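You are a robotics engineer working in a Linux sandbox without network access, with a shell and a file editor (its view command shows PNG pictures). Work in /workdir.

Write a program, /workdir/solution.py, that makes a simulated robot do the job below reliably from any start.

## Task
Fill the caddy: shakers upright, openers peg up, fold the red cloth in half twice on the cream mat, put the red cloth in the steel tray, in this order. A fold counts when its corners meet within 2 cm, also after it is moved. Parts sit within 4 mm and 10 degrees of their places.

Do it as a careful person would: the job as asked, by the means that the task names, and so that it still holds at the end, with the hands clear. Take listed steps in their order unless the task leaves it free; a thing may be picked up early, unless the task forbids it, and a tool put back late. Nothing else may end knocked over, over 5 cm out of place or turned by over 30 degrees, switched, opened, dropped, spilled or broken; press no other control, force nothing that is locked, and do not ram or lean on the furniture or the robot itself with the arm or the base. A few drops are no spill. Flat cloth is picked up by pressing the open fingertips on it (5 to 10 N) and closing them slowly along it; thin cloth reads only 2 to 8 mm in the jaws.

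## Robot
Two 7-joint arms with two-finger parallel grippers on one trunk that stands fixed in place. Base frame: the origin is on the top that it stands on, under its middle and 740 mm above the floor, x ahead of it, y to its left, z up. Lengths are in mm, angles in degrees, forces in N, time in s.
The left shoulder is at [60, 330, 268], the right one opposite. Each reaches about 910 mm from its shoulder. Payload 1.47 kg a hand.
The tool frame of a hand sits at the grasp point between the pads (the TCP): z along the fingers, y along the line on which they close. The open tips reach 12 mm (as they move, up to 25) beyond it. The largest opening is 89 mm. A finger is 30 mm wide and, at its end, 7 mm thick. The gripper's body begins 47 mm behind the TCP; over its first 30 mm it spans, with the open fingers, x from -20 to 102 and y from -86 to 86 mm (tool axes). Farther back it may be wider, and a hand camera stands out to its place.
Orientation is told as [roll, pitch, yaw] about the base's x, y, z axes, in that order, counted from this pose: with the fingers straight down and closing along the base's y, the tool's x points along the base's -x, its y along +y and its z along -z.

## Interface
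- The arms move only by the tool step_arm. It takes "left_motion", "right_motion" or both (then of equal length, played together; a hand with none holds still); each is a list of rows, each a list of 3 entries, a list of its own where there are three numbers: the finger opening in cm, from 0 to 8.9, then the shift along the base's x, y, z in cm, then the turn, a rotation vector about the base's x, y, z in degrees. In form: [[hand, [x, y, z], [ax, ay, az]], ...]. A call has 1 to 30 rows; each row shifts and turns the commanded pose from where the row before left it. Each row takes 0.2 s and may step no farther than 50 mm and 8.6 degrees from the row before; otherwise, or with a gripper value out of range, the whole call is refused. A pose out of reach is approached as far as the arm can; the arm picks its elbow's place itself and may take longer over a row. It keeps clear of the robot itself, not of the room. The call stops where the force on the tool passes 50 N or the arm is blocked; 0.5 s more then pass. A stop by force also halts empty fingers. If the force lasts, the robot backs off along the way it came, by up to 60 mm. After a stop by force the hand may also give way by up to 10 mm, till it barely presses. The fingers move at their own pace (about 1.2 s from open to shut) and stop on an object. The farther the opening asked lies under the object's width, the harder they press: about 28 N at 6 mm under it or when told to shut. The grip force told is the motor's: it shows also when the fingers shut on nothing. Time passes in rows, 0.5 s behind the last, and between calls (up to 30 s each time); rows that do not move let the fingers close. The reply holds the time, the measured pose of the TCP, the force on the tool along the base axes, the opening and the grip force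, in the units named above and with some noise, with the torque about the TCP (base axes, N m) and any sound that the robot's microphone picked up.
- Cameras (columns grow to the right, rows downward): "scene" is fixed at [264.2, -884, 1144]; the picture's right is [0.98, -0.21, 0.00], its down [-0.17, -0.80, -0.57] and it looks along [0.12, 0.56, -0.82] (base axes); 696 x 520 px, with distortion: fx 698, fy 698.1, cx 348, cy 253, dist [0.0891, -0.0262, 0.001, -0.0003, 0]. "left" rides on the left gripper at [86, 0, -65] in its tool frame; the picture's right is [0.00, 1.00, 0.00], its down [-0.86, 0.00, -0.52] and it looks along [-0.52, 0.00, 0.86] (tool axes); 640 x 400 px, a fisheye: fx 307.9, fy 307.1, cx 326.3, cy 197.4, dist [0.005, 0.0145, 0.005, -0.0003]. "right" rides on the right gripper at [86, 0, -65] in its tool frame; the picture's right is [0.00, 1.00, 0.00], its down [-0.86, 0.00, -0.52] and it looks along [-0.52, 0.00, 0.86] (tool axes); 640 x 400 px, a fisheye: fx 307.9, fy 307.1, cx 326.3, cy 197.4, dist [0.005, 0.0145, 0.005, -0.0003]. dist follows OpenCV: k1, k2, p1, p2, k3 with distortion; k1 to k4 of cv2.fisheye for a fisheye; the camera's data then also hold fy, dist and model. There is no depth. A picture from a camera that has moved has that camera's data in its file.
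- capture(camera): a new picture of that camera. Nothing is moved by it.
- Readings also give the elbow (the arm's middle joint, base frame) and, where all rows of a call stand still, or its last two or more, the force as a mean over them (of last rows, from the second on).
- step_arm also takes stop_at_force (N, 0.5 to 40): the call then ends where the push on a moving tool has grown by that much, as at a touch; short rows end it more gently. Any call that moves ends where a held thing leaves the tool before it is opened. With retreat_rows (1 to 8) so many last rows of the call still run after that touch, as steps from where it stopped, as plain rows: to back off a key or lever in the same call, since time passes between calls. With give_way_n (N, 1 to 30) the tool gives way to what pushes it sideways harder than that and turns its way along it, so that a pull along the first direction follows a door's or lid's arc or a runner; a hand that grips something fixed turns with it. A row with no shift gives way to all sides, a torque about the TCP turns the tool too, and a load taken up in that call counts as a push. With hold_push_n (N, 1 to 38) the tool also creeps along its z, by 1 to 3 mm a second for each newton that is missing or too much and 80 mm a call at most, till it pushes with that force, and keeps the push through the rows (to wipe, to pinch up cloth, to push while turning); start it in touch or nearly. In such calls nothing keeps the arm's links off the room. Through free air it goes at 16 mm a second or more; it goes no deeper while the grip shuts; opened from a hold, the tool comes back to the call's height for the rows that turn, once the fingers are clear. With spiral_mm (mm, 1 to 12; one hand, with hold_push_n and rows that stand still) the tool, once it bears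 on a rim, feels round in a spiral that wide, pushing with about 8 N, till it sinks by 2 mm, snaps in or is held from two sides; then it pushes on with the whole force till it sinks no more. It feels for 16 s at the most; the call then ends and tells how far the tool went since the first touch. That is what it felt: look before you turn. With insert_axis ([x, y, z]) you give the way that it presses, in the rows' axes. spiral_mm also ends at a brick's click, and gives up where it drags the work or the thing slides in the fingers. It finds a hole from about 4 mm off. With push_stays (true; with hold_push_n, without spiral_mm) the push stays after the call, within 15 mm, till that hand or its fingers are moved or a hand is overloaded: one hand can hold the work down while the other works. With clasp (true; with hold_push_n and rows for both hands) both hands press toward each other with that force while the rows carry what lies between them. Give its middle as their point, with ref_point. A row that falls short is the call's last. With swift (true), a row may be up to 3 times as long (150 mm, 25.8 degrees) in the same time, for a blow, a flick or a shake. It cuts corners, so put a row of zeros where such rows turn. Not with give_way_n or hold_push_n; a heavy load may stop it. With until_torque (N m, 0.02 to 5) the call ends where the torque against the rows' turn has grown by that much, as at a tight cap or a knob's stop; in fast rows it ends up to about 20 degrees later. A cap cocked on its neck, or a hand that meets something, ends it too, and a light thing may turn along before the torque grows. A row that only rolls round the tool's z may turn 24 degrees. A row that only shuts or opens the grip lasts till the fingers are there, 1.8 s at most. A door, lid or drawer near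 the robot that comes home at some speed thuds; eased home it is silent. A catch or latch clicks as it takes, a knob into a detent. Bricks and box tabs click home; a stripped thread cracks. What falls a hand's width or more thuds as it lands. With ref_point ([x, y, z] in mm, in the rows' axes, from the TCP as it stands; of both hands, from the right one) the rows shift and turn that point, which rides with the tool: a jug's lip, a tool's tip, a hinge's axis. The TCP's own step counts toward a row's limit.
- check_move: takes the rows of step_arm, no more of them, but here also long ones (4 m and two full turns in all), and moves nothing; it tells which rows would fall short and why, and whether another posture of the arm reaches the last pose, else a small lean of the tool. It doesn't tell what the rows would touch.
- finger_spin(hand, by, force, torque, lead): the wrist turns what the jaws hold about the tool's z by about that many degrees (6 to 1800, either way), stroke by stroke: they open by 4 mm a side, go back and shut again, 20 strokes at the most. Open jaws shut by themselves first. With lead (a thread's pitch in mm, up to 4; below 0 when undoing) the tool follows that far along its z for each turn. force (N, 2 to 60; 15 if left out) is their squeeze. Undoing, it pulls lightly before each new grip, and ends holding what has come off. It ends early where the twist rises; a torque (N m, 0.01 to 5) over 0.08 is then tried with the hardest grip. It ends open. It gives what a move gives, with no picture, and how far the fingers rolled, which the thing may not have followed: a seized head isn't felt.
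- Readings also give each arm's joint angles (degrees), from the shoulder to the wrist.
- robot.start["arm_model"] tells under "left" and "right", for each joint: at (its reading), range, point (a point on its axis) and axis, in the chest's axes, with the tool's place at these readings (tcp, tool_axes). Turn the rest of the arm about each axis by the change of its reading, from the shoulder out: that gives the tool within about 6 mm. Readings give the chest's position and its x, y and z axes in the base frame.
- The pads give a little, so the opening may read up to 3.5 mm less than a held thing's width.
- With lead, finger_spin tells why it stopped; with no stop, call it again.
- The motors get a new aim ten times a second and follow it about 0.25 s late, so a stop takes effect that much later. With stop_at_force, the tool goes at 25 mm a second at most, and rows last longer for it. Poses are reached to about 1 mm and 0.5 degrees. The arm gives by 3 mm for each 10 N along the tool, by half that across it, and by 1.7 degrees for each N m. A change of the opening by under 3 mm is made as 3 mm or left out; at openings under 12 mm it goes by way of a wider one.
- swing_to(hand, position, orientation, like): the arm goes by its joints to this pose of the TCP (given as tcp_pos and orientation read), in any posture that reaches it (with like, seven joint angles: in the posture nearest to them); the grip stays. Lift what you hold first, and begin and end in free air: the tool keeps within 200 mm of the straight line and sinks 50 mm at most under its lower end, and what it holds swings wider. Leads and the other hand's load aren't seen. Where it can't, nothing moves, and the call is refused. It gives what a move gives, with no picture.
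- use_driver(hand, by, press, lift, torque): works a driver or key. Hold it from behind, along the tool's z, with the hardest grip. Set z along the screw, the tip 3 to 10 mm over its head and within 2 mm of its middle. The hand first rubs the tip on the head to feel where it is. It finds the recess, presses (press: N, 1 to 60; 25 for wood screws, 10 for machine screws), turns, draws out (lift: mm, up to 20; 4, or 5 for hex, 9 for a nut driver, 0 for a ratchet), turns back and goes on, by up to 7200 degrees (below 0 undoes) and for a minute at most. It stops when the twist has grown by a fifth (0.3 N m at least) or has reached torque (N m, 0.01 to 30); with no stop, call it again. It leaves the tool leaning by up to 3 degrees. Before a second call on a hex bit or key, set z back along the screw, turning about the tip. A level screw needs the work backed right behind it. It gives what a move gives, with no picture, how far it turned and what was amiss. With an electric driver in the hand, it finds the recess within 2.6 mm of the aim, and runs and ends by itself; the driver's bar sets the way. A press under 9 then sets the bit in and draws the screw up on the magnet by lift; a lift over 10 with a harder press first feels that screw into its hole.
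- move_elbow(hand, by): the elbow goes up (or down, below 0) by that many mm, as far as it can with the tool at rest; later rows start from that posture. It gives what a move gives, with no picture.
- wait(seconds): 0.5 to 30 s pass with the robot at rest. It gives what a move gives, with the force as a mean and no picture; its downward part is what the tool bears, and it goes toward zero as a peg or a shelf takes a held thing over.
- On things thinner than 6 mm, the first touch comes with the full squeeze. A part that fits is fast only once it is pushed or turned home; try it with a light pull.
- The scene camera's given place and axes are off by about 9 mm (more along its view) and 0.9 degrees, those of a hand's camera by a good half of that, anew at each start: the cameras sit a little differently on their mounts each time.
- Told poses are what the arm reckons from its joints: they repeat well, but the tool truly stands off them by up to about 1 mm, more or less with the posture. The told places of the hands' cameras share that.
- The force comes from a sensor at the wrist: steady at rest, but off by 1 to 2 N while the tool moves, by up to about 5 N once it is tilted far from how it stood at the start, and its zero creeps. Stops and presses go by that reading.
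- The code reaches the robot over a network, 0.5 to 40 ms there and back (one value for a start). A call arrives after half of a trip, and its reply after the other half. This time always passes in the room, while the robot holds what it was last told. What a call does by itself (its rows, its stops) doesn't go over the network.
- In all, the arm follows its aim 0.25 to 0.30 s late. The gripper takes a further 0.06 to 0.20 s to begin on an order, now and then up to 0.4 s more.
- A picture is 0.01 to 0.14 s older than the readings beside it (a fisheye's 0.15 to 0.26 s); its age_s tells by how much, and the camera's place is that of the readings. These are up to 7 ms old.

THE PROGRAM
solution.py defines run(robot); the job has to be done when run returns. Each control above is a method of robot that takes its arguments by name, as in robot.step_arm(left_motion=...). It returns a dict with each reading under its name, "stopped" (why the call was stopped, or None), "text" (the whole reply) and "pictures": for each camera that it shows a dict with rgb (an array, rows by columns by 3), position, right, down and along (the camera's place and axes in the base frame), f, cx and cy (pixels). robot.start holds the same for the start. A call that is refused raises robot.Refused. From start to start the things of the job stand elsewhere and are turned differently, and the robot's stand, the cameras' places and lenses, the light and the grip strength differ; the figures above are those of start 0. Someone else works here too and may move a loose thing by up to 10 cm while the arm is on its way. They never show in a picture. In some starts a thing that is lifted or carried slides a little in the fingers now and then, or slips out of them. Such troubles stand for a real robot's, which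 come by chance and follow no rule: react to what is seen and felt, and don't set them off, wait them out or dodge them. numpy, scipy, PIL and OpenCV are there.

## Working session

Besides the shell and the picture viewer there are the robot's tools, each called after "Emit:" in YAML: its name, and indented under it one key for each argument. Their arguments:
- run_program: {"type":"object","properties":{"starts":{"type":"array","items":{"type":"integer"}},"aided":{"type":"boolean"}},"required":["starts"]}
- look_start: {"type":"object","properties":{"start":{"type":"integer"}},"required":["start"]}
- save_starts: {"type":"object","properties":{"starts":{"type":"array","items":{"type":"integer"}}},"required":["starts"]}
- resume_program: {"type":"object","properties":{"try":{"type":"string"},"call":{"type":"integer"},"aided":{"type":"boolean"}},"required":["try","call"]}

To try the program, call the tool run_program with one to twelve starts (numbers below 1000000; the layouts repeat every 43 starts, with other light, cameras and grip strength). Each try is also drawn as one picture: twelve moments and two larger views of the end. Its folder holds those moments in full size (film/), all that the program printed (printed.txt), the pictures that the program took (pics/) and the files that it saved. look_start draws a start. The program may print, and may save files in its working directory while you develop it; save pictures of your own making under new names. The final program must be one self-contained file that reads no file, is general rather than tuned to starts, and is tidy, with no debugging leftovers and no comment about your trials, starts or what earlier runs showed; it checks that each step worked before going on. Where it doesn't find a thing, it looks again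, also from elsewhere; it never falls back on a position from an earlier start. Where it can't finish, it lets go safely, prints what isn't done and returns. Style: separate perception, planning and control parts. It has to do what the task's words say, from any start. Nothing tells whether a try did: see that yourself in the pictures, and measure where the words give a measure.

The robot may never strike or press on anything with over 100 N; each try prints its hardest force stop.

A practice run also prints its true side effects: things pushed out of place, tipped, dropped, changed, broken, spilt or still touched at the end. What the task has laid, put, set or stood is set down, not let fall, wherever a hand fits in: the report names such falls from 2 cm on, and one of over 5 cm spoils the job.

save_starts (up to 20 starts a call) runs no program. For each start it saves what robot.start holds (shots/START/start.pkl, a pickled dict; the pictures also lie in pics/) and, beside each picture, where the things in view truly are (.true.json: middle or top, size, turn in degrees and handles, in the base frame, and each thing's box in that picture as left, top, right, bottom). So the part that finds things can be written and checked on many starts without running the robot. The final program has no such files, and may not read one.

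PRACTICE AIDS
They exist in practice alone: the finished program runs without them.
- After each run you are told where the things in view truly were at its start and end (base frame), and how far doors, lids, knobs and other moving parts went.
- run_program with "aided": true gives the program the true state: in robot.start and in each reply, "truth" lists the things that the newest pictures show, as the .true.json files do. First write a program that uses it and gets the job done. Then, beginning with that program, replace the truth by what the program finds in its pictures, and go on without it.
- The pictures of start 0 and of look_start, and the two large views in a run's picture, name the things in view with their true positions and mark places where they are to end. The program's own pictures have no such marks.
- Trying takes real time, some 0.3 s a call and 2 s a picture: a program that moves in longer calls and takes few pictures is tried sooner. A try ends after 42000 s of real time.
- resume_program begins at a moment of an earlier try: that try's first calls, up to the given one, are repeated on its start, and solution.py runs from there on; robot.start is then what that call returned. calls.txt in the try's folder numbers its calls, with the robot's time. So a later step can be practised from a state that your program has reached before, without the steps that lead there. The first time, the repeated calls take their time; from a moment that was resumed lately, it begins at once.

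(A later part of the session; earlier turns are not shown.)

```bash
cd /workdir; cat src/40_rig.py src/70_cloth.py; cat dev/e5.py
```

```text
# ---------------------------------------------------------------- control: the arms

class Rig:
    """The two arms. A path is a list of poses; `paths` holds one of equal length for each hand."""

    def __init__(self, robot):
        self.robot = robot
        self.state = robot.start
        self.arms = {side: Arm(robot.start, side) for side in SIDES}
        self.opening = {side: min(self.width(side), WIDEST) for side in SIDES}

    def joints(self, side):
        return np.array(self.state[f"{side}_joint angles"], float)

    def width(self, side):
        return self.state[f"{side}_width"]

    def pose(self, side):
        roll, tilt, yaw = self.state[f"{side}_orientation"]
        pose = Pose(np.array(self.state[f"{side}_tcp_pos"], float), yaw, tilt, roll)
        return self.arms[side].wound(pose, self.joints(side))

    def _call(self, control, **arguments):
        try:
            self.state = getattr(self.robot, control)(**arguments)
        except self.robot.Refused as refusal:
            raise Failure(f"a move was refused: {refusal}") from refusal
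        return self.state["stopped"]

    def _row(self, side, start=None, goal=None):
        if start is None:
            return [self.opening[side] / 10, [0.0] * 3, [0.0] * 3]
        return [self.opening[side] / 10, ((goal.point - start.point) / 10).tolist(), start.turn_to(goal).tolist()]

    def _rows(self, paths, step):
        rows, poses = {side: [] for side in paths}, {side: self.pose(side) for side in paths}
        for goals in zip(*paths.values()):
            goals = {side: replace(goal, yaw=poses[side].yaw + wrap(goal.yaw - poses[side].yaw))
                     for side, goal in zip(paths, goals)}
            count = max(row_count(poses[side], goal, np.linalg.norm(goal.point - poses[side].point) / step, 8.5)
                        for side, goal in goals.items())
            for side, goal in goals.items():
                between = [poses[side].towards(goal, k / count) for k in range(count + 1)]
                rows[side] += [self._row(side, *pair) for pair in zip(between, between[1:])]
            poses = goals
        return rows

    def _play(self, rows, **options):
        """Plays rows, 30 a call; tells why they were stopped, if they were."""
        for first in range(0, len(next(iter(rows.values()))), 30):
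            motions = {f"{side}_motion": rows[side][first:first + 30] for side in rows}
            if stopped := self._call("step_arm", **motions, **options):
                return stopped
        return None

    def move(self, paths, opening=None, step=49.0, still=0):
        """Moves through the free air and checks that the hands got there."""
        if opening is not None:
            self.opening.update(dict.fromkeys(paths, opening))
        rows = self._rows(paths, step)
        if stopped := self._play({side: rows[side] + [self._row(side)] * still for side in rows}):
            raise Failure(f"a move was stopped: {stopped}")
        for side, path in paths.items():
            pose = self.pose(side)
            if np.linalg.norm(pose.point - path[-1].point) > 12 or np.linalg.norm(pose.turn_to(path[-1])) > 5:
                raise Failure(f"the {side} hand fell short of its goal")

    def rise(self, side, height):
        pose = self.pose(side)
        if pose.point[2] < height - 5:
            self.move({side: [pose.at_height(height)]}, step=35.0)

    def feel(self, side, path, force, step=5.0):
        """Moves slowly until the hand meets something; tells whether it did."""
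        return self._play(self._rows({side: path}, step), stop_at_force=force) is not None

    def press(self, sides, force, rows, then_open_to=None):
        """Presses along the fingers for some rows, and keeps pressing while the fingers move."""
        motions = {side: [self._row(side)] * rows for side in sides}
        if then_open_to is not None:
            self.opening.update(dict.fromkeys(sides, then_open_to))
            motions = {side: [*motions[side], self._row(side)] for side in sides}
        return self._play(motions, hold_push_n=force)

    def grip(self, sides, opening):
        self.opening.update(dict.fromkeys(sides, opening))
        self._play({side: [self._row(side)] for side in sides})

    def swing(self, side, pose, posture):
        if stopped := self._call("swing_to", hand=side, position=pose.point.tolist(), like=posture.tolist(),
                                 orientation=[float(wrap(angle)) for angle in (pose.roll, pose.tilt, pose.yaw)]):
            raise Failure(f"a move was stopped: {stopped}")

    def settle(self, side, posture):
        """Brings the arm into a posture while the tool stays where it is; in stages, if that is far."""
        pose, joints = self.pose(side), self.joints(side)
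        if abs(joints - posture).max() > 10:
            for swing in np.linspace(joints[2], posture[2], 2 + int(abs(joints - posture)[:3].max() / 60))[1:-1]:
                (between,), (slack,) = self.arms[side].postures([pose], swing)
                if slack > 3:
                    self.swing(side, pose, between)
            self.swing(side, pose, posture)

    def travel(self, side, room, goal, posture, opening=None):
        """Goes round everything in the room to a pose, and ends there in the given posture."""
        arm = self.arms[side]
        way = plan_travel(arm, room, self.pose(side), self.joints(side), goal, max(self.opening[side], opening or 0))
        if way is None:
            raise Failure(f"the {side} hand has no clear way")
        while len(arm.follow(self.joints(side), way)) < len(way) > 4:
            self.settle(side, arm.postures([self.pose(side)])[0][0])
            self.move({side: way[:4]})
            way = way[4:]
        self.move({side: way}, opening, still=1)
        self.settle(side, posture)


# ---------------------------------------------------------------- control: folding the cloth

class ClothFolder:
    """Folds the cloth twice with both hands and draws it into the tray with the right one."""

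    def __init__(self, rig, scout):
        self.rig, self.scout, self.room = rig, scout, scout.room
        self.cloth = None

    def measure(self, near, folds):
        """Looks at the cloth, which lies near a place and has been folded so many times."""
        distance, turn, height = ((450.0, 90, CLOTH_TOP), (350.0, 0, 9.0), (300.0, 90, 11.0))[folds]
        pictures = [self.scout.look_at(near, distance, self.room.mat.angle + turn + np.array([0, 180, -15, 15, 165, 195]), (15,))]
        self.cloth = self.scout.search(pictures, lambda seen: find_cloth(seen, near, height), "the cloth")
        print("  cloth", self.room.mat.local(self.cloth.corners).round(1).tolist(), self.cloth.size(self.room.mat.angle).round(1))

    def fold(self, number):
        fold = FOLDS[number]
        strokes = plan_fold(self.rig.arms, self.room, self.cloth, *FOLDS[number:])
        if strokes is None:
            raise Failure("the hands cannot get at the cloth")
        self.work(strokes, fold.opening, fold.force)
        (posture,), _ = self.rig.arms["left"].postures([PARK])
        self.rig.travel("left", self.room, self.rig.arms["left"].wound(PARK, posture), posture)
        crease = np.mean([stroke.carry[-1].point for stroke in strokes.values()], axis=0)
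        self.measure(level(crease - heading(self.room.mat.angle + fold.turn) * fold.flap / 2, 0), number + 1)

    def haul(self):
        strokes = plan_haul(self.rig.arms["right"], self.room, self.cloth)
        if strokes is None:
            raise Failure("the hand cannot bring the cloth to the tray")
        self.work(strokes, HAUL.opening, HAUL.force)
        self.measure(level(self.room.tray.middle, 0), 2)

    def work(self, strokes, opening, force):
        """Pinches the cloth up, carries it and lets it go."""
        rig = self.rig

        def move(path_of, **options):
            rig.move({side: path_of(stroke) for side, stroke in strokes.items()}, **options)

        for side, stroke in strokes.items():
            rig.travel(side, self.room, stroke.ready, stroke.joints, opening)
        self.probe(strokes)
        move(lambda stroke: [stroke.pinch.at_height(CLOTH_HOVER), stroke.pinch.moved(UP * 35)])
        move(lambda stroke: [stroke.pinch], step=20.0)
        rig.press(strokes, force, 4, then_open_to=13.0)
        rig.grip(strokes, 0.0)
        move(lambda stroke: stroke.carry[:1], step=15.0, still=1)
        move(lambda stroke: stroke.carry[1:], step=28.0)
        rig.grip(strokes, LET_GO)
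        move(lambda stroke: stroke.leave[:1], step=16.0)
        move(lambda stroke: [*stroke.leave[1:], stroke.ready][:len(strokes)], step=35.0)

    def probe(self, strokes):
        pass


def truth_now(rig,cams=('scene',)):
    for c in cams: rig.robot.capture(camera=c)
    t=[t for t in SPY.truth if t['name']=='red cloth'][0]
    return t
STAGE=[]
def stage(rig,room,tag,cams=('scene',)):
    t=truth_now(rig,cams); o=np.array(t['own_corners'],float); c=room.mat.local(o)
    print('  TRUE',tag,np.c_[c,o[:,2]].round().astype(int).tolist(),'hull',room.mat.local(np.array(t['corners'],float)).round().astype(int).tolist(),'top',t['top_z'])
    STAGE.append(dict(tag=tag,c=c,z=o[:,2],t=t,w=[rig.width(s) for s in SIDES],tips=[room.mat.local(rig.pose(s).to_base(UP*25)) for s in SIDES],hull=room.mat.local(np.array(t['corners'],float)),tray=room.tray and room.tray.local(o))); pickle.dump(dict(v=VARIANT,S=STAGE),open('stages.pkl','wb'))
    return o*(1,1,0),np.array(t['corners'],float)*(1,1,0)
def ready(rig,room,side,pose,opening):
    best=None
    for swing in WIDE_SWINGS:
        (j,),(s,)=rig.arms[side].postures([pose],swing)
        if s>20: break
    rig.travel(side,room,rig.arms[side].wound(pose,j),j,opening)
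def sweep(rig,ways,opening,force,pace=4.0):
    """ways: side -> unit vector toward the finger that stays"""
    n=int(np.ceil((opening-13)/pace)); rows={}
    for side,d in ways.items():
        rows[side]=[[opening/10,[0,0,0],[0,0,0]]]*5
        for k in range(1,n+1): rows[side].append([(opening-(opening-13)*k/n)/10,(d*(opening-13)/n/20+UP*1e-3).tolist(),[0,0,0]])
        rows[side]+= [[0.0,(d*0.2+UP*1e-3).tolist(),[0,0,0]]]*2
        rig.opening[side]=0.0
    rig._play(rows,hold_push_n=force)
def shift(rig,vs,n):
    rig._play({s:[[rig.opening[s]/10,(v/n/10).tolist(),[0,0,0]]]*n for s,v in vs.items()})
def go(rig,paths,step,opening=None):
    if opening is not None: rig.opening.update(dict.fromkeys(paths,opening))
    if s:=rig._play(rig._rows(paths,step)): raise Failure(s)
def leaned(place,yaw,direction,lean): return tips_at(place,yaw,roll=lean*np.sign(wrap(yaw-direction)))
def fold1(rig,room,o):
    L,R=(o[0]+o[3])/2,(o[1]+o[2])/2; cr=bearing(L-R); d=heading(cr-90); f=FOLDS[0]
    P={'right':R+heading(cr)*15+d*1,'left':L-heading(cr)*28+d*4}; yaw={'right':cr,'left':cr+180}
    sh=VARIANT.get('end',160)-((L+R)/2-room.mat.middle)@d
    K={s:fold_poses(f,P[s],yaw[s],cr-90,sh,heading(cr)*(50 if s=='left' else -50)) for s in SIDES}
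    for s in SIDES: ready(rig,room,s,K[s][0],48.0)
    go(rig,{s:[K[s][1].moved(UP*35)] for s in SIDES},45); go(rig,{s:[K[s][1]] for s in SIDES},20)
    rig.press(SIDES,7.0,4,then_open_to=13.0); rig.opening.update(dict.fromkeys(SIDES,0.0))
    shift(rig,{s:UP*0.3 for s in SIDES},3); shift(rig,{s:UP*32 for s in SIDES},3)
    go(rig,{s:K[s][2][1:] for s in SIDES},28); rig.grip(SIDES,25.0)
    go(rig,{s:K[s][3][:1] for s in SIDES},16); go(rig,{s:K[s][3][1:] for s in SIDES},35)
def ends(room,o,k):
    far=k[np.argsort(room.mat.local(k)[:,0])[2:]]; far=far[np.argsort(room.mat.local(far)[:,1])]
    return {'right':(o[1]+o[2])/2,'left':far[0]},{'right':(o[0]+o[3])/2,'left':far[1]}
def fold2(rig,room,o,k,v):
    a={'right':v.get('a',36),'left':v.get('al',36)}; op=44.0; A,B=ends(room,o,k); lean=v.get('lean',10); tilt=v.get('tilt',0)
    ang=bearing(B['right']+B['left']-A['right']-A['left']); d=heading(ang); x=heading(ang-90); ins={'right':x*v.get('ir',15),'left':-x*v.get('il',18)}
    yaw={'right':ang-90,'left':ang+90}
    def at(s,place,h,lean): return tips_at(level(place+ins[s],h),yaw[s],-tilt,lean*np.sign(wrap(yaw[s]-ang)))
    start={s:at(s,A[s]+d*(a[s]-op/2),10,-4) for s in SIDES}
    ready(rig,room,'right',start['right'].at_height(180).moved(-d*60),op); ready(rig,room,'left',start['left'].at_height(180).moved(d*60),op)
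    go(rig,{s:[start[s].at_height(150),start[s].moved(UP*35)] for s in SIDES},45); go(rig,{s:[start[s]] for s in SIDES},20)
    sweep(rig,{s:d for s in SIDES},op,v.get('F',6)); shift(rig,{s:UP*0.3 for s in SIDES},2)
    shift(rig,{s:UP*22+d*20 for s in SIDES},3); stage(rig,room,'lift',('right',))
    def tip(s,share,h,lean): return at(s,A[s]+d*(a[s]-2)+(B[s]-A[s]-d*(2*a[s]-2-v.get('over',6)))*share,h,lean)
    go(rig,{s:[tip(s,.42,86,0),tip(s,.58,86,lean/2),tip(s,.92,32,lean)] for s in SIDES},22)
    o,k=stage(rig,room,'near',('left','right')); B['right']=(o[0]+o[3])/2; B['left']=k[np.argmax(room.mat.local(k).sum(axis=1))]
    z=v.get('z',15)
    go(rig,{s:[tip(s,1,z,lean)] for s in SIDES},12); rig.grip(SIDES,v.get('rel',25.0)); stage(rig,room,'open',('left',))
    go(rig,{s:[tip(s,1,z,-5 if v.get('press') else lean).moved(d*v.get('brush',40))] for s in SIDES},12)
    if v.get('press'): stage(rig,room,'brushed',('left',)); rig.press(SIDES,v['press'],6); stage(rig,room,'pressed',('left',))
    shift(rig,{s:UP*110 for s in SIDES},3)
    go(rig,{'left':[rig.pose('left').moved(d*150+UP*60)]},49)
    go(rig,{'right':[Pose(level(B['right']+x*70-d*70,220),yaw['right'])]},49,60.0)
def haul(rig,room,o,k,v):
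    loc=room.mat.local(k); near=k[np.argsort(loc[:,1])[:2]]; near=near[np.argsort(room.mat.local(near)[:,0])]
    tipc=near[1]; ang=bearing(o.mean(axis=0)-tipc); d=heading(ang); a=v['a']; into=room.tray.angle-36.4+v.get('turn',-8)
    if v['at']=='corner': op=a+8; yaw=ang+90; pinch=tipc+d*(a-2); start=leaned(level(tipc+d*(a-8)/2,17),yaw,ang,-v.get('roll',4)); way=d
    else: op=v['op']; yaw=ang; pinch=tipc+d*a; start=tips_at(level(pinch,22),yaw); way=d*0
    goal=room.tray.middle+heading(into)*(122-a)
    ready(rig,room,'right',start.at_height(180),op)
    go(rig,{'right':[start.moved(UP*35)]},45); go(rig,{'right':[start]},20)
    sweep(rig,{'right':way},op,v.get('F',6),5.0); shift(rig,{'right':UP*0.3},2); shift(rig,{'right':UP*15},2); stage(rig,room,'hlift',('right',))
    handles=np.array([pinch,pinch+heading(room.mat.angle-95)*130,goal-heading(into)*150,goal]); u=np.linspace(0,1,13)[:,None]
    curve=np.hstack([(1-u)**3,3*u*(1-u)**2,3*u**2*(1-u),u**3])@handles
    yaws=yaw+wrap(into-ang-180)*u[1:,0]-25*np.sin(np.pi*u[1:,0])
    path=[tips_at(level(p,v.get('z',35)),y) for p,y in zip(curve[1:],yaws)]; path.append(path[-1].at_height(42))
    def outward(p,t):
        R=Rotation.from_rotvec(heading(bearing(p.point-rig.arms['right'].shoulder)-90)*t,degrees=True).as_matrix()@p.axes@np.diag([-1.,1,-1])
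        r,ti,y=Rotation.from_matrix(R).as_euler('xyz',degrees=True); return tips_at(p.to_base(UP*25),y,ti,r)
    path=[outward(p,t) for p,t in zip(path,np.r_[np.linspace(0,1,12)**2,1]*12)]
    go(rig,{'right':path},28); stage(rig,room,'hdown',('right',)); rig.grip(['right'],25.0)
    shift(rig,{'right':heading(into)*6+UP*25},2); shift(rig,{'right':UP*150-heading(into)*100},4)
def run(robot):
    global VARIANT
    VARIANT=v=VAR[tuple(robot.start['left_tcp_pos'])]; print(v); rig=Rig(robot); T={t['name']:t for t in robot.start['truth']}
    room=Room(mat=Placed(level(T['cream mat']['top'],0),T['cream mat']['yaw']+90)); scout=Scout(rig); scout.park_left(); scout.unwind()
    o=np.array(T['red cloth']['own_corners'],float)*(1,1,0); tray=Placed(level(T['steel tray']['centre'],0),T['steel tray']['yaw'])
    fold1(rig,room,o); o,k=stage(rig,room,'f1',('right',))
    fold2(rig,room,o,k,v['f2']); o,k=stage(rig,room,'f2',('right',)); room.tray=tray
    haul(rig,room,o,k,v['h']); stage(rig,room,'h',('right',))
    print('Done',rig.state['time'])
```

```bash
cd /workdir; cat src/20_camera.py src/25_find.py
```

```text
# ---------------------------------------------------------------- perception: pictures

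# log(R/G) and log(B/G) of each surface less those of the table, and how widely each varies.
COLOURS = {
    "table": ((0.00, 0.00), (0.05, 0.05)),
    "cream": ((0.24, 0.03), (0.05, 0.04)),
    "steel": ((0.22, 0.13), (0.05, 0.04)),
    "wood": ((0.47, -0.16), (0.06, 0.07)),
    "orange": ((0.55, -0.48), (0.08, 0.12)),
    "spice": ((0.92, -0.18), (0.16, 0.08)),
    "mint": ((-0.32, -0.50), (0.12, 0.16)),
    "cloth": ((0.90, 0.06), (0.28, 0.05)),
}


def log_colours(rgb):
    """Per pixel: log(R/G), log(B/G) and log(G)."""
    red, green, blue = cv2.split(np.log(cv2.GaussianBlur(rgb.astype(np.float32), (0, 0), 0.9) + 6))
    return np.dstack([red - green, blue - green, green])


def table_colour(shots):
    """The table's colour in this light: the median of the greenish pixels."""
    pixels = np.concatenate([log_colours(shot["rgb"]).reshape(-1, 3) for shot in shots])
    greenish = (pixels[:, 0] < -0.1) & (pixels[:, 1] < 0.05) & (pixels[:, 2] > 3.5)
    if greenish.mean() < 0.02:
        raise Failure("the table is not in view")
    return np.median(pixels[greenish], axis=0)


class Picture:
    """A fisheye picture with its camera. `mount` corrects the told place of the camera:
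    a shift in mm and a turn in degrees, both in the camera's axes."""

    def __init__(self, shot, mount, table):
        self.shot = shot
        self.table = table
        told = np.array([shot["right"], shot["down"], shot["along"]], float).T
        self.position = np.array(shot["position"], float) + told @ mount[:3]
        self.axes = told @ Rotation.from_rotvec(mount[3:], degrees=True).as_matrix()
        self.focus = np.array([shot["f"], shot["fy"]])
        self.middle = np.array([shot["cx"], shot["cy"]])

    @cached_property
    def brightness(self):
        grey = self.shot["rgb"].astype(np.float32).mean(axis=2)
        return np.log(cv2.GaussianBlur(grey, (0, 0), 0.7) + 6)

    @cached_property
    def shares(self):
        """For each surface, how surely each pixel shows it; NaN on the black fingers."""
        seen = log_colours(self.shot["rgb"]) - self.table
        odds = {name: (1 + (((seen[..., :2] - mean) / spread) ** 2).sum(axis=2) / 4) ** -4
                for name, (mean, spread) in COLOURS.items()}
        total = sum(odds.values()) + 0.002
        black = (seen[..., 2] < -0.9) & (np.hypot(seen[..., 0] - 0.22, seen[..., 1] - 0.13) < 0.25)
        total[ndimage.binary_dilation(ndimage.binary_opening(black, iterations=4), iterations=3)] = np.nan
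        return {name: value / total for name, value in odds.items()}

    def _distorted(self, angle):
        return angle * np.polyval([*self.shot["dist"][::-1], 1.0], angle ** 2)

    def project(self, points):
        seen = (points - self.position) @ self.axes
        aside = np.hypot(seen[..., 0], seen[..., 1]) + 1e-9
        scale = self._distorted(np.minimum(np.arctan2(aside, seen[..., 2]), 1.6)) / aside
        return seen[..., :2] * scale[..., None] * self.focus + self.middle

    def on_plane(self, pixels, z):
        """Where the rays through the pixels meet the level plane at height z."""
        flat = (pixels - self.middle) / self.focus
        radius = np.linalg.norm(flat, axis=-1, keepdims=True) + 1e-9
        angles = np.linspace(0.0, 1.6, 800)
        angle = np.interp(radius, self._distorted(angles), angles)
        rays = np.concatenate([flat / radius * np.sin(angle), np.cos(angle)], -1) @ self.axes.T
        return self.position + rays * (z - self.position[2]) / np.minimum(rays[..., 2:], -1e-3)

    def sample(self, layer, points):
        """The values of a per-pixel layer where the points appear; NaN outside the picture."""
        pixels = self.project(points)
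        return ndimage.map_coordinates(layer, [pixels[..., 1], pixels[..., 0]], order=1, cval=np.nan)

    def share(self, colours, points):
        return self.sample(sum(self.shares[colour] for colour in set(colours)), points)


def mean_share(pictures, colours, points):
    """How surely the points have one of the colours, over the pictures that show them."""
    shares = np.array([picture.share(colours, points) for picture in pictures])
    return (np.nansum(shares, axis=0) / np.maximum(np.isfinite(shares).sum(axis=0), 1)).astype(np.float32)


class Grid:
    """A level raster of points round a middle; its columns run along `angle`."""

    def __init__(self, middle, size, pitch, angle=0.0):
        self.steps = np.array([heading(angle), heading(angle + 90)]) * pitch
        self.shape = np.round(np.array(size) / pitch).astype(int) | 1
        self.origin = middle - (self.shape - 1) / 2 @ self.steps
        self.pitch = pitch
        self.points = self.place(np.stack(np.meshgrid(*map(np.arange, self.shape)), -1))

    def place(self, cells):
        """The points at (column, row) cells."""
        return self.origin + np.asarray(cells) @ self.steps


def peak(scores):
    """The (column, row) of the highest score, to a fraction of a cell, and that score."""
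    row, column = np.unravel_index(np.argmax(scores), scores.shape)
    cell = []
    for line, i in ((scores[row], column), (scores[:, column], row)):
        bend = line[i - 1] - 2 * line[i] + line[i + 1] if 0 < i < len(line) - 1 else 0.0
        cell.append(i + (line[i - 1] - line[i + 1]) / (2 * bend) if bend < 0 else i)
    return np.array(cell, float), float(scores[row, column])


def correlate(view, kernel):
    return cv2.filter2D(view, -1, kernel.astype(np.float32), borderType=cv2.BORDER_CONSTANT)


def kernel_axes(reach, pitch, angle):
    """Coordinates along and across a direction for the cells of a square kernel."""
    steps = np.arange(-int(reach / pitch), int(reach / pitch) + 1) * pitch
    x, y = np.meshgrid(steps, steps)
    cos, sin, _ = heading(angle)
    return x * cos + y * sin, y * cos - x * sin


def contrast_kernel(inside, margin, pitch):
    """Weights for: the mean within a shape less the mean in a band round it."""
    band = ~inside & (ndimage.distance_transform_edt(~inside) * pitch <= margin)
    return inside / inside.sum() - band / band.sum()


def calibrate_mount(shots, table, cloth_middle):
    """The camera's mount error: the one that makes the cloth's checks agree in all pictures."""
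    grid = Grid(level(cloth_middle, CLOTH_TOP), (500, 500), 1.0)
    mount, half = np.zeros(6), 20
    for reach in (18, 5):
        pictures = [Picture(shot, mount, table) for shot in shots]
        views = [np.nan_to_num(p.sample(p.brightness, grid.points)).astype(np.float32) for p in pictures]
        clear = [ndimage.minimum_filter(cloth_mask([p], grid), 35) for p in pictures]
        best = int(np.argmax([mask.sum() for mask in clear]))
        far = half + reach
        inner = np.pad(clear[best][far + 1:-far - 1, far + 1:-far - 1], far + 1).astype(np.uint8)
        marks = cv2.goodFeaturesToTrack(cv2.GaussianBlur(views[best], (0, 0), 2), 80, 0.1, 30,
                                        mask=inner, blockSize=21)
        if marks is None or len(marks) < 15:
            raise Failure("too little of the cloth's pattern is in view")
        pixels = np.full((len(shots), len(marks), 2), np.nan)
        for j, (x, y) in enumerate(marks[:, 0].astype(int)):
            patch = views[best][y - half:y + half + 1, x - half:x + half + 1]
            for i, picture in enumerate(pictures):
                window = views[i][y - far:y + far + 1, x - far:x + far + 1]
                cell, score = peak(cv2.matchTemplate(window, patch, cv2.TM_CCOEFF_NORMED))
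                if clear[i][y, x] and score > 0.8:
                    pixels[i, j] = picture.project(grid.place(cell - reach + (x, y)))

        def disagreement(trial):
            places = np.array([Picture(shot, trial, table).on_plane(seen, CLOTH_TOP)
                               for shot, seen in zip(shots, pixels)])
            scatter = np.nan_to_num(places - np.nanmean(places, axis=0))
            return np.r_[scatter.ravel(), trial / [10, 10, 10, 1, 1, 1]]

        mount = least_squares(disagreement, mount, loss="soft_l1", f_scale=0.5).x
    return mount


# ---------------------------------------------------------------- perception: things

WORK_MIDDLE = np.array([400.0, -150.0, 0.0])
WORK_SIZE = (1100.0, 1150.0)
PARTS_MIDDLE = np.array([410.0, -280.0, 0.0])
PARTS_SIZE = (760.0, 760.0)


def find_box(pictures, colours, size, z, margin):
    """The best place for a box of these colours and height z, and how well it fits (up to 1)."""
    grid = Grid(level(WORK_MIDDLE, z), WORK_SIZE, min(size[1] / 22, 5.0))
    view = np.minimum(*(mean_share(pictures, colours, grid.points - UP * drop) for drop in (0, z)))
    found = []
    for angle in range(-90, 90, 3):
        along, across = kernel_axes(np.hypot(*size) / 2 + margin, grid.pitch, angle)
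        inside = (abs(along) <= size[0] / 2) & (abs(across) <= size[1] / 2)
        cell, score = peak(correlate(view, contrast_kernel(inside, margin, grid.pitch)))
        found.append((score, Placed(grid.place(cell), angle)))
    score, box = max(found, key=lambda item: item[0])
    return box, score


def box_outline(size, spacing=5.0):
    """Points round a rectangle and the outward normals there, in the rectangle's own axes."""
    points, normals = [], []
    for normal in np.array([[1, 0], [-1, 0], [0, 1], [0, -1]]):
        side = abs(normal[::-1]) @ size / 2 - 4
        for offset in np.linspace(-side, side, int(2 * side / spacing)):
            points.append(normal * size / 2 + offset * normal[::-1])
            normals.append(normal)
    return np.array(points), np.array(normals, float)


def fit_edges(pictures, guess, points, normals, step_across, reaches):
    """Lays a level outline on the edges in the pictures; also tells the share that fits.

    step_across(picture, profiles) gives a value along each outward profile; an edge is
    where that value falls most steeply.
    """
    thing = guess
    for reach in reaches:
        offsets = np.linspace(-reach - 1, reach + 1, int(8 * (reach + 1)) + 1)
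        outward = Placed(np.zeros(3), thing.angle).at(*normals.T)
        profiles = thing.at(*points.T)[:, None] + offsets[:, None] * outward[:, None]
        edges, index, shown = [], [], 0
        for picture in pictures:
            values = step_across(picture, profiles)
            in_view = np.isfinite(values).all(axis=1)
            falls = np.nan_to_num(values[:, :-8] - values[:, 8:])
            steepest = falls.argmax(axis=1)
            sure = in_view & (falls.max(axis=1) > 0.06) & (steepest > 0) & (steepest < falls.shape[1] - 1)
            edges.append(profiles[sure, steepest[sure] + 4])
            index.append(np.flatnonzero(sure))
            shown += in_view.sum()
        edges, index = np.concatenate(edges), np.concatenate(index)
        if len(index) < 30:
            return guess, 0.0

        def placed(x):
            return Placed(level(x, guess.middle[2]), x[2])

        def misses(x):
            return ((placed(x).local(edges) - points[index]) * normals[index]).sum(axis=1)

        fit = least_squares(misses, [*thing.middle[:2], thing.angle], loss="cauchy", f_scale=reach / 5)
        thing = placed(fit.x)
    return thing, float((abs(fit.fun) < reaches[-1] / 2).sum() / shown)


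def find_sheet(pictures, colours, size, z):
    """The mat or the tray, with its angle pointing away from the robot; or None."""
    box, score = find_box(pictures, colours, size, z, 20.0)
    if score < 0.45:
        return None
    box = replace(box, angle=box.angle if heading(box.angle) @ box.middle > 0 else box.angle + 180)
    return fit_edges(pictures, box, *box_outline(np.array(size)),
                     lambda picture, profiles: -picture.share(["table"], profiles), (10.0, 5.0))[0]


def hidden(eye, points, parts):
    """Which of the points lie behind the pieces of the parts that rise over the caddy, seen from `eye`."""
    rays = unit(points - eye)
    mask = np.zeros(points.shape[:-1], bool)
    for part in parts:
        for along in np.linspace(max(CADDY_TOP - part.foot[2], 0), part.kind.length, 6):
            middle = part.foot + part.axis * along - eye
            mask |= np.linalg.norm(np.cross(rays, middle), axis=-1) < part.kind.radius + 2
    return mask


def fit_caddy(pictures, guess, filled=(), held=()):
    """The caddy, laid on the rims of its empty holes and on its outline, and the share that fits."""
    parts = [*held, *(seated(guess, hole) for hole in filled)]
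    points, normals = [], []
    for hole, (_, along, radius) in enumerate(HOLES):
        if hole not in filled:
            round_about = ring(np.zeros(3), 1.0, int(20 + 2 * radius))[:, :2]
            points.append(round_about * radius + (along, 0))
            normals.append(-round_about)
    border, outward = box_outline(np.array(CADDY_SIZE), 4.0)
    rims = np.arange(sum(map(len, points)) + len(border)) < sum(map(len, points))

    def step_across(picture, profiles):
        bright = picture.sample(picture.brightness, profiles)
        side_seen = ((picture.position - profiles[:, 0]) * (profiles[:, -1] - profiles[:, 0])).sum(axis=1) > 0
        wood = picture.share(["wood"], profiles)
        values = np.where((rims | side_seen)[:, None], bright, wood)
        return np.where(hidden(picture.position, profiles, parts) | np.isnan(wood), np.nan, values)

    return fit_edges(pictures, guess, np.concatenate([*points, border]), np.concatenate([*normals, outward]),
                     step_across, (6.0, 3.0, 1.5))


def find_caddy(pictures, filled=(), held=()):
    """The caddy, or None. Its holes tell which way round it stands."""
    box, score = find_box(pictures, ["wood"], CADDY_SIZE, CADDY_TOP, 12.0)
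    if score < 0.25:
        return None
    fits = [fit_caddy(pictures, replace(box, angle=box.angle + turn), filled, held) for turn in (0, 180)]
    return max(fits, key=lambda fit: fit[1])[0]


def shaker_scores(pictures, kind, grid):
    """How much each place of the grid looks like an upright shaker of this kind (up to 1)."""
    cap = grid.points + UP * kind.length
    along, across = kernel_axes(kind.radius + 12, grid.pitch, 0)
    kernel = contrast_kernel(np.hypot(along, across) <= kind.radius, 9.0, grid.pitch)
    scores = correlate(mean_share(pictures, ["steel"], cap), kernel)
    body, views = 0.0, 0.0
    for picture, z in itertools.product(pictures, (6.0, 16.0, 26.0)):
        points = grid.points + UP * z
        ray = picture.position - points
        past_cap = np.hypot(ray[..., 0], ray[..., 1]) * (kind.body - z) / ray[..., 2] > kind.radius
        share = np.where(past_cap, picture.share(kind.colours[:1], points), np.nan)
        body, views = body + np.nan_to_num(share), views + np.isfinite(share)
    body = ndimage.uniform_filter((body + 0.5) / (views + 1.0), 3)
    return np.sqrt(np.maximum(scores, 0) * body)


def lying_scores(pictures, kind, grid):
    """How much each place of the grid looks like the body of a lying part (up to 1), and at which angle."""
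    view = mean_share(pictures, kind.colours, grid.points + UP * kind.radius)
    angles = np.arange(0, 180, 12)
    scores = []
    for angle in angles:
        along, across = kernel_axes(kind.length / 2 + kind.radius + 10, grid.pitch, angle)
        inside = (abs(along) <= kind.body / 2) & (abs(across) <= kind.radius)
        scores.append(correlate(view, contrast_kernel(inside, 9.0, grid.pitch)))
    return np.max(scores, axis=0), angles[np.argmax(scores, axis=0)]


def draw_part(picture, part):
    """The window of a picture in which a part would show, and in it the masks of its body,
    of its head and of a band round both."""
    kind = part.kind
    pieces = [(3, -7, kind.length + 7, kind.radius + 7), (2, kind.body, kind.length, kind.head_radius),
              (1, 0, kind.body, kind.radius)]
    if (picture.position - part.foot) @ part.axis > kind.body:
        pieces[1:] = pieces[:0:-1]
    outlines = [picture.project(np.concatenate([part.circle(end, radius, 16) for end in ends]))
                for _, *ends, radius in pieces]
    size = picture.brightness.shape[::-1]
    low, high = (np.clip(bound(outlines[0], axis=0), 0, size).astype(int) for bound in (np.min, np.max))
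    canvas = np.zeros((high - low)[::-1] + 1, np.uint8)
    for (label, *_), outline in zip(pieces, outlines):
        cv2.fillConvexPoly(canvas, cv2.convexHull(np.int32((outline - low) * 16)), label, shift=4)
    return np.s_[low[1]:high[1], low[0]:high[0]], [canvas[:-1, :-1] == label for label in (1, 2, 3)]


def likeness(pictures, part):
    """How well a part, drawn into the pictures, agrees with them (up to 1)."""
    kind = part.kind
    samples = []
    for picture in pictures:
        window, (body, head, band) = draw_part(picture, part)
        table, own, head_colour = (sum(picture.shares[colour][window] for colour in colours)
                                   for colours in (["table"], kind.colours, [kind.head_colour]))
        matt = body | head if part.upright or kind is OPENER else body      # a lying cap mirrors the table
        shade = picture.brightness[window]
        shade = shade[head] - np.median(shade[body]) if body.any() else np.zeros(0)
        samples.append((table[matt], own[band], own[body], head_colour[head], shade))
    values = [np.concatenate(sample) for sample in zip(*samples)]
    values = [value[np.isfinite(value)] for value in values]
    if min(map(len, values)) < 20:
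        return 0.0
    on_table, spill, body_share, head_share = (value.mean() for value in values[:4])
    score = (1 - on_table - spill) * np.sqrt(min(body_share / 0.4, 1) * min(head_share / 0.4, 1))
    if kind is SALT and not part.upright:                                   # only its shade tells the cap from the foot
        score *= np.clip(0.6 - 2 * np.median(values[4]), 0.6, 1)
    return float(score)


def fit_part(pictures, part, steps):
    """The part shifted and turned, in ever smaller steps, to agree best with the pictures; and its likeness."""
    best = likeness(pictures, part)
    for step in steps:
        moves = [(heading(bearing(part.axis) + angle) * step, 0.0) for angle in (0, 90, 180, 270)]
        moves += [] if part.upright else [(np.zeros(3), turn * step) for turn in (-2, 2)]
        for _ in range(4):
            trials = [part.shifted(*move) for move in moves]
            scores = [likeness(pictures, trial) for trial in trials]
            if max(scores) <= best:
                break
            best, part = max(scores), trials[int(np.argmax(scores))]
    return part, best


def peaks(scores, grid, count):
    """The highest separate peaks of the scores on a grid, as (row, column) cells."""
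    scores, cells = scores.copy(), []
    while len(cells) < count and scores.max() > 0.2:
        cells.append(np.unravel_index(np.argmax(scores), scores.shape))
        scores[np.linalg.norm(grid.points - grid.points[cells[-1]], axis=2) < 30] = 0
    return cells


def find_parts(pictures, kind, floor, middle=PARTS_MIDDLE, size=PARTS_SIZE):
    """The parts of this kind that the pictures show, the surest first.
    floor(points) tells the height on which a part would rest there."""
    grid = Grid(level(middle, 0), size, 2.5)
    near_table = ndimage.uniform_filter(mean_share(pictures, ["table", "cloth"], grid.points), 55) > 0.15
    grid.points[..., 2] = floor(grid.points)
    lying, angles = lying_scores(pictures, kind, grid)
    guesses = []
    for cell in peaks(lying * near_table, grid, 4):
        for axis in (heading(angles[cell]), -heading(angles[cell])):
            guesses.append(Part(kind, grid.points[cell] + UP * kind.radius - axis * kind.body / 2, axis))
    if kind is not OPENER:
        standing = shaker_scores(pictures, kind, grid) * near_table * (grid.points[..., 2] < CADDY_TOP)
        guesses += [Part(kind, grid.points[cell], UP) for cell in peaks(standing, grid, 3)]
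    fits = [fit_part(pictures, guess, (4.0, 2.0)) for guess in guesses]
    # From one side a standing shaker looks like a lying one, so the lying one has to fit better.
    fits = [(part, score * (1.0 if part.upright or kind is OPENER else 0.85)) for part, score in fits]
    found = []
    for part, score in sorted(fits, key=lambda fit: -fit[1]):
        if score > 0.55 and all(np.linalg.norm(part.middle - other.middle) > kind.radius + 14 for other in found):
            found.append(part)
    return found


def fit_cap(picture, kind, top, reach=14.0):
    """The middle of a shaker's cap near `top`, from its nine holes, and how well they match."""
    spacing = 0.36 * kind.radius
    grid = Grid(top, (2 * reach + 4 * spacing,) * 2, 0.3)
    view = picture.sample(picture.brightness, grid.points)
    if np.isnan(view).mean() > 0.3:
        return top, 0.0
    view = np.nan_to_num(view - np.nanmean(view)).astype(np.float32)
    view -= cv2.GaussianBlur(view, (0, 0), spacing * 0.6 / grid.pitch)
    near = np.linalg.norm(grid.points - top, axis=2) <= reach
    found = []
    for angle in range(0, 90, 5):
        along, across = kernel_axes(1.95 * spacing, grid.pitch, angle)
        disc = np.hypot(along, across) <= 1.95 * spacing
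        holes = sum(np.exp(-((along - i * spacing) ** 2 + (across - j * spacing) ** 2) / 2.6)
                    for i, j in itertools.product((-1, 0, 1), repeat=2))
        kernel = disc * (holes[disc].mean() - holes)
        spread = correlate(view ** 2, disc) - correlate(view, disc) ** 2 / disc.sum()
        scores = correlate(view, kernel) / np.sqrt(np.maximum(spread, 1e-2) * (kernel ** 2).sum())
        found.append(peak(np.where(near, scores, -1.0)))
    cell, score = max(found, key=lambda item: item[1])
    return grid.place(cell), score


def measure_part(picture, part):
    """A part measured from close by, or None if it is not there."""
    if not part.upright:
        part, score = fit_part([picture], part, (4.0, 2.0, 1.0, 0.5))
        return part if score > 0.7 else None
    top, score = fit_cap(picture, part.kind, part.foot + UP * CAP_HOLES_HEIGHT)
    return replace(part, foot=level(top, part.foot[2])) if score > 0.6 else None


def filled_holes(picture, caddy):
    """The holes in which a picture from above shows their parts."""
    filled = set()
    for hole in range(len(HOLES)):
        part = seated(caddy, hole)
        top = ring(part.foot + UP * part.kind.length, 0.65 * part.kind.head_radius, 16)
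        if mean_share([picture], [part.kind.head_colour], top).mean() > 0.5:
            filled.add(hole)
    return frozenset(filled)


def cloth_mask(pictures, grid):
    """The cells of a grid that the cloth covers, its white stripes included."""
    red = (mean_share(pictures, ["cloth"], grid.points) > 0.5).astype(np.uint8)
    red = cv2.morphologyEx(red, cv2.MORPH_OPEN, np.ones((int(4 / grid.pitch) | 1,) * 2, np.uint8))
    bridge = cv2.getStructuringElement(cv2.MORPH_ELLIPSE, (int(30 / grid.pitch) | 1,) * 2)
    labels, count = ndimage.label(cv2.morphologyEx(red, cv2.MORPH_CLOSE, bridge))
    if not count:
        return np.zeros_like(red, bool)
    return ndimage.binary_fill_holes(labels == 1 + np.argmax(np.bincount(labels.ravel())[1:]))


def find_wall(pictures, mat):
    """The table's end behind the mat, where the wall stands; its angle points into the wall."""
    ahead = Placed(level(mat.middle, 0), mat.angle)
    distances = np.arange(MAT_SIZE[0] / 2 + 20, 900, 4.0)
    lanes = ahead.at(*np.meshgrid(distances, np.linspace(-100, 100, 9)))
    green = np.median(mean_share(pictures, ["table"], lanes), axis=0) > 0.4
    return Placed(ahead.at(distances[np.argmax(np.cumsum(green - 0.5))]), mat.angle)


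def find_cloth(pictures, middle, z):
    """The cloth near a place, or None if the pictures do not show all of its corners."""
    grid = Grid(level(middle, z), (640, 640), 1.0)
    points = grid.points[cloth_mask(pictures, grid)]
    if len(points) < 5000:
        return None
    centre, _, angle = cv2.minAreaRect(points[:, :2].astype(np.float32))
    local = Placed(level(centre, z), angle).local(points)
    corners = np.array([points[np.argsort(local @ sign)[-12:]].mean(axis=0)
                        for sign in ((-1, -1), (1, -1), (1, 1), (-1, 1))])
    round_corners = np.concatenate([ring(corner, 10.0, 8) for corner in corners])
    return Cloth(corners, points) if (mean_share(pictures, COLOURS, round_corners) > 0).all() else None
```

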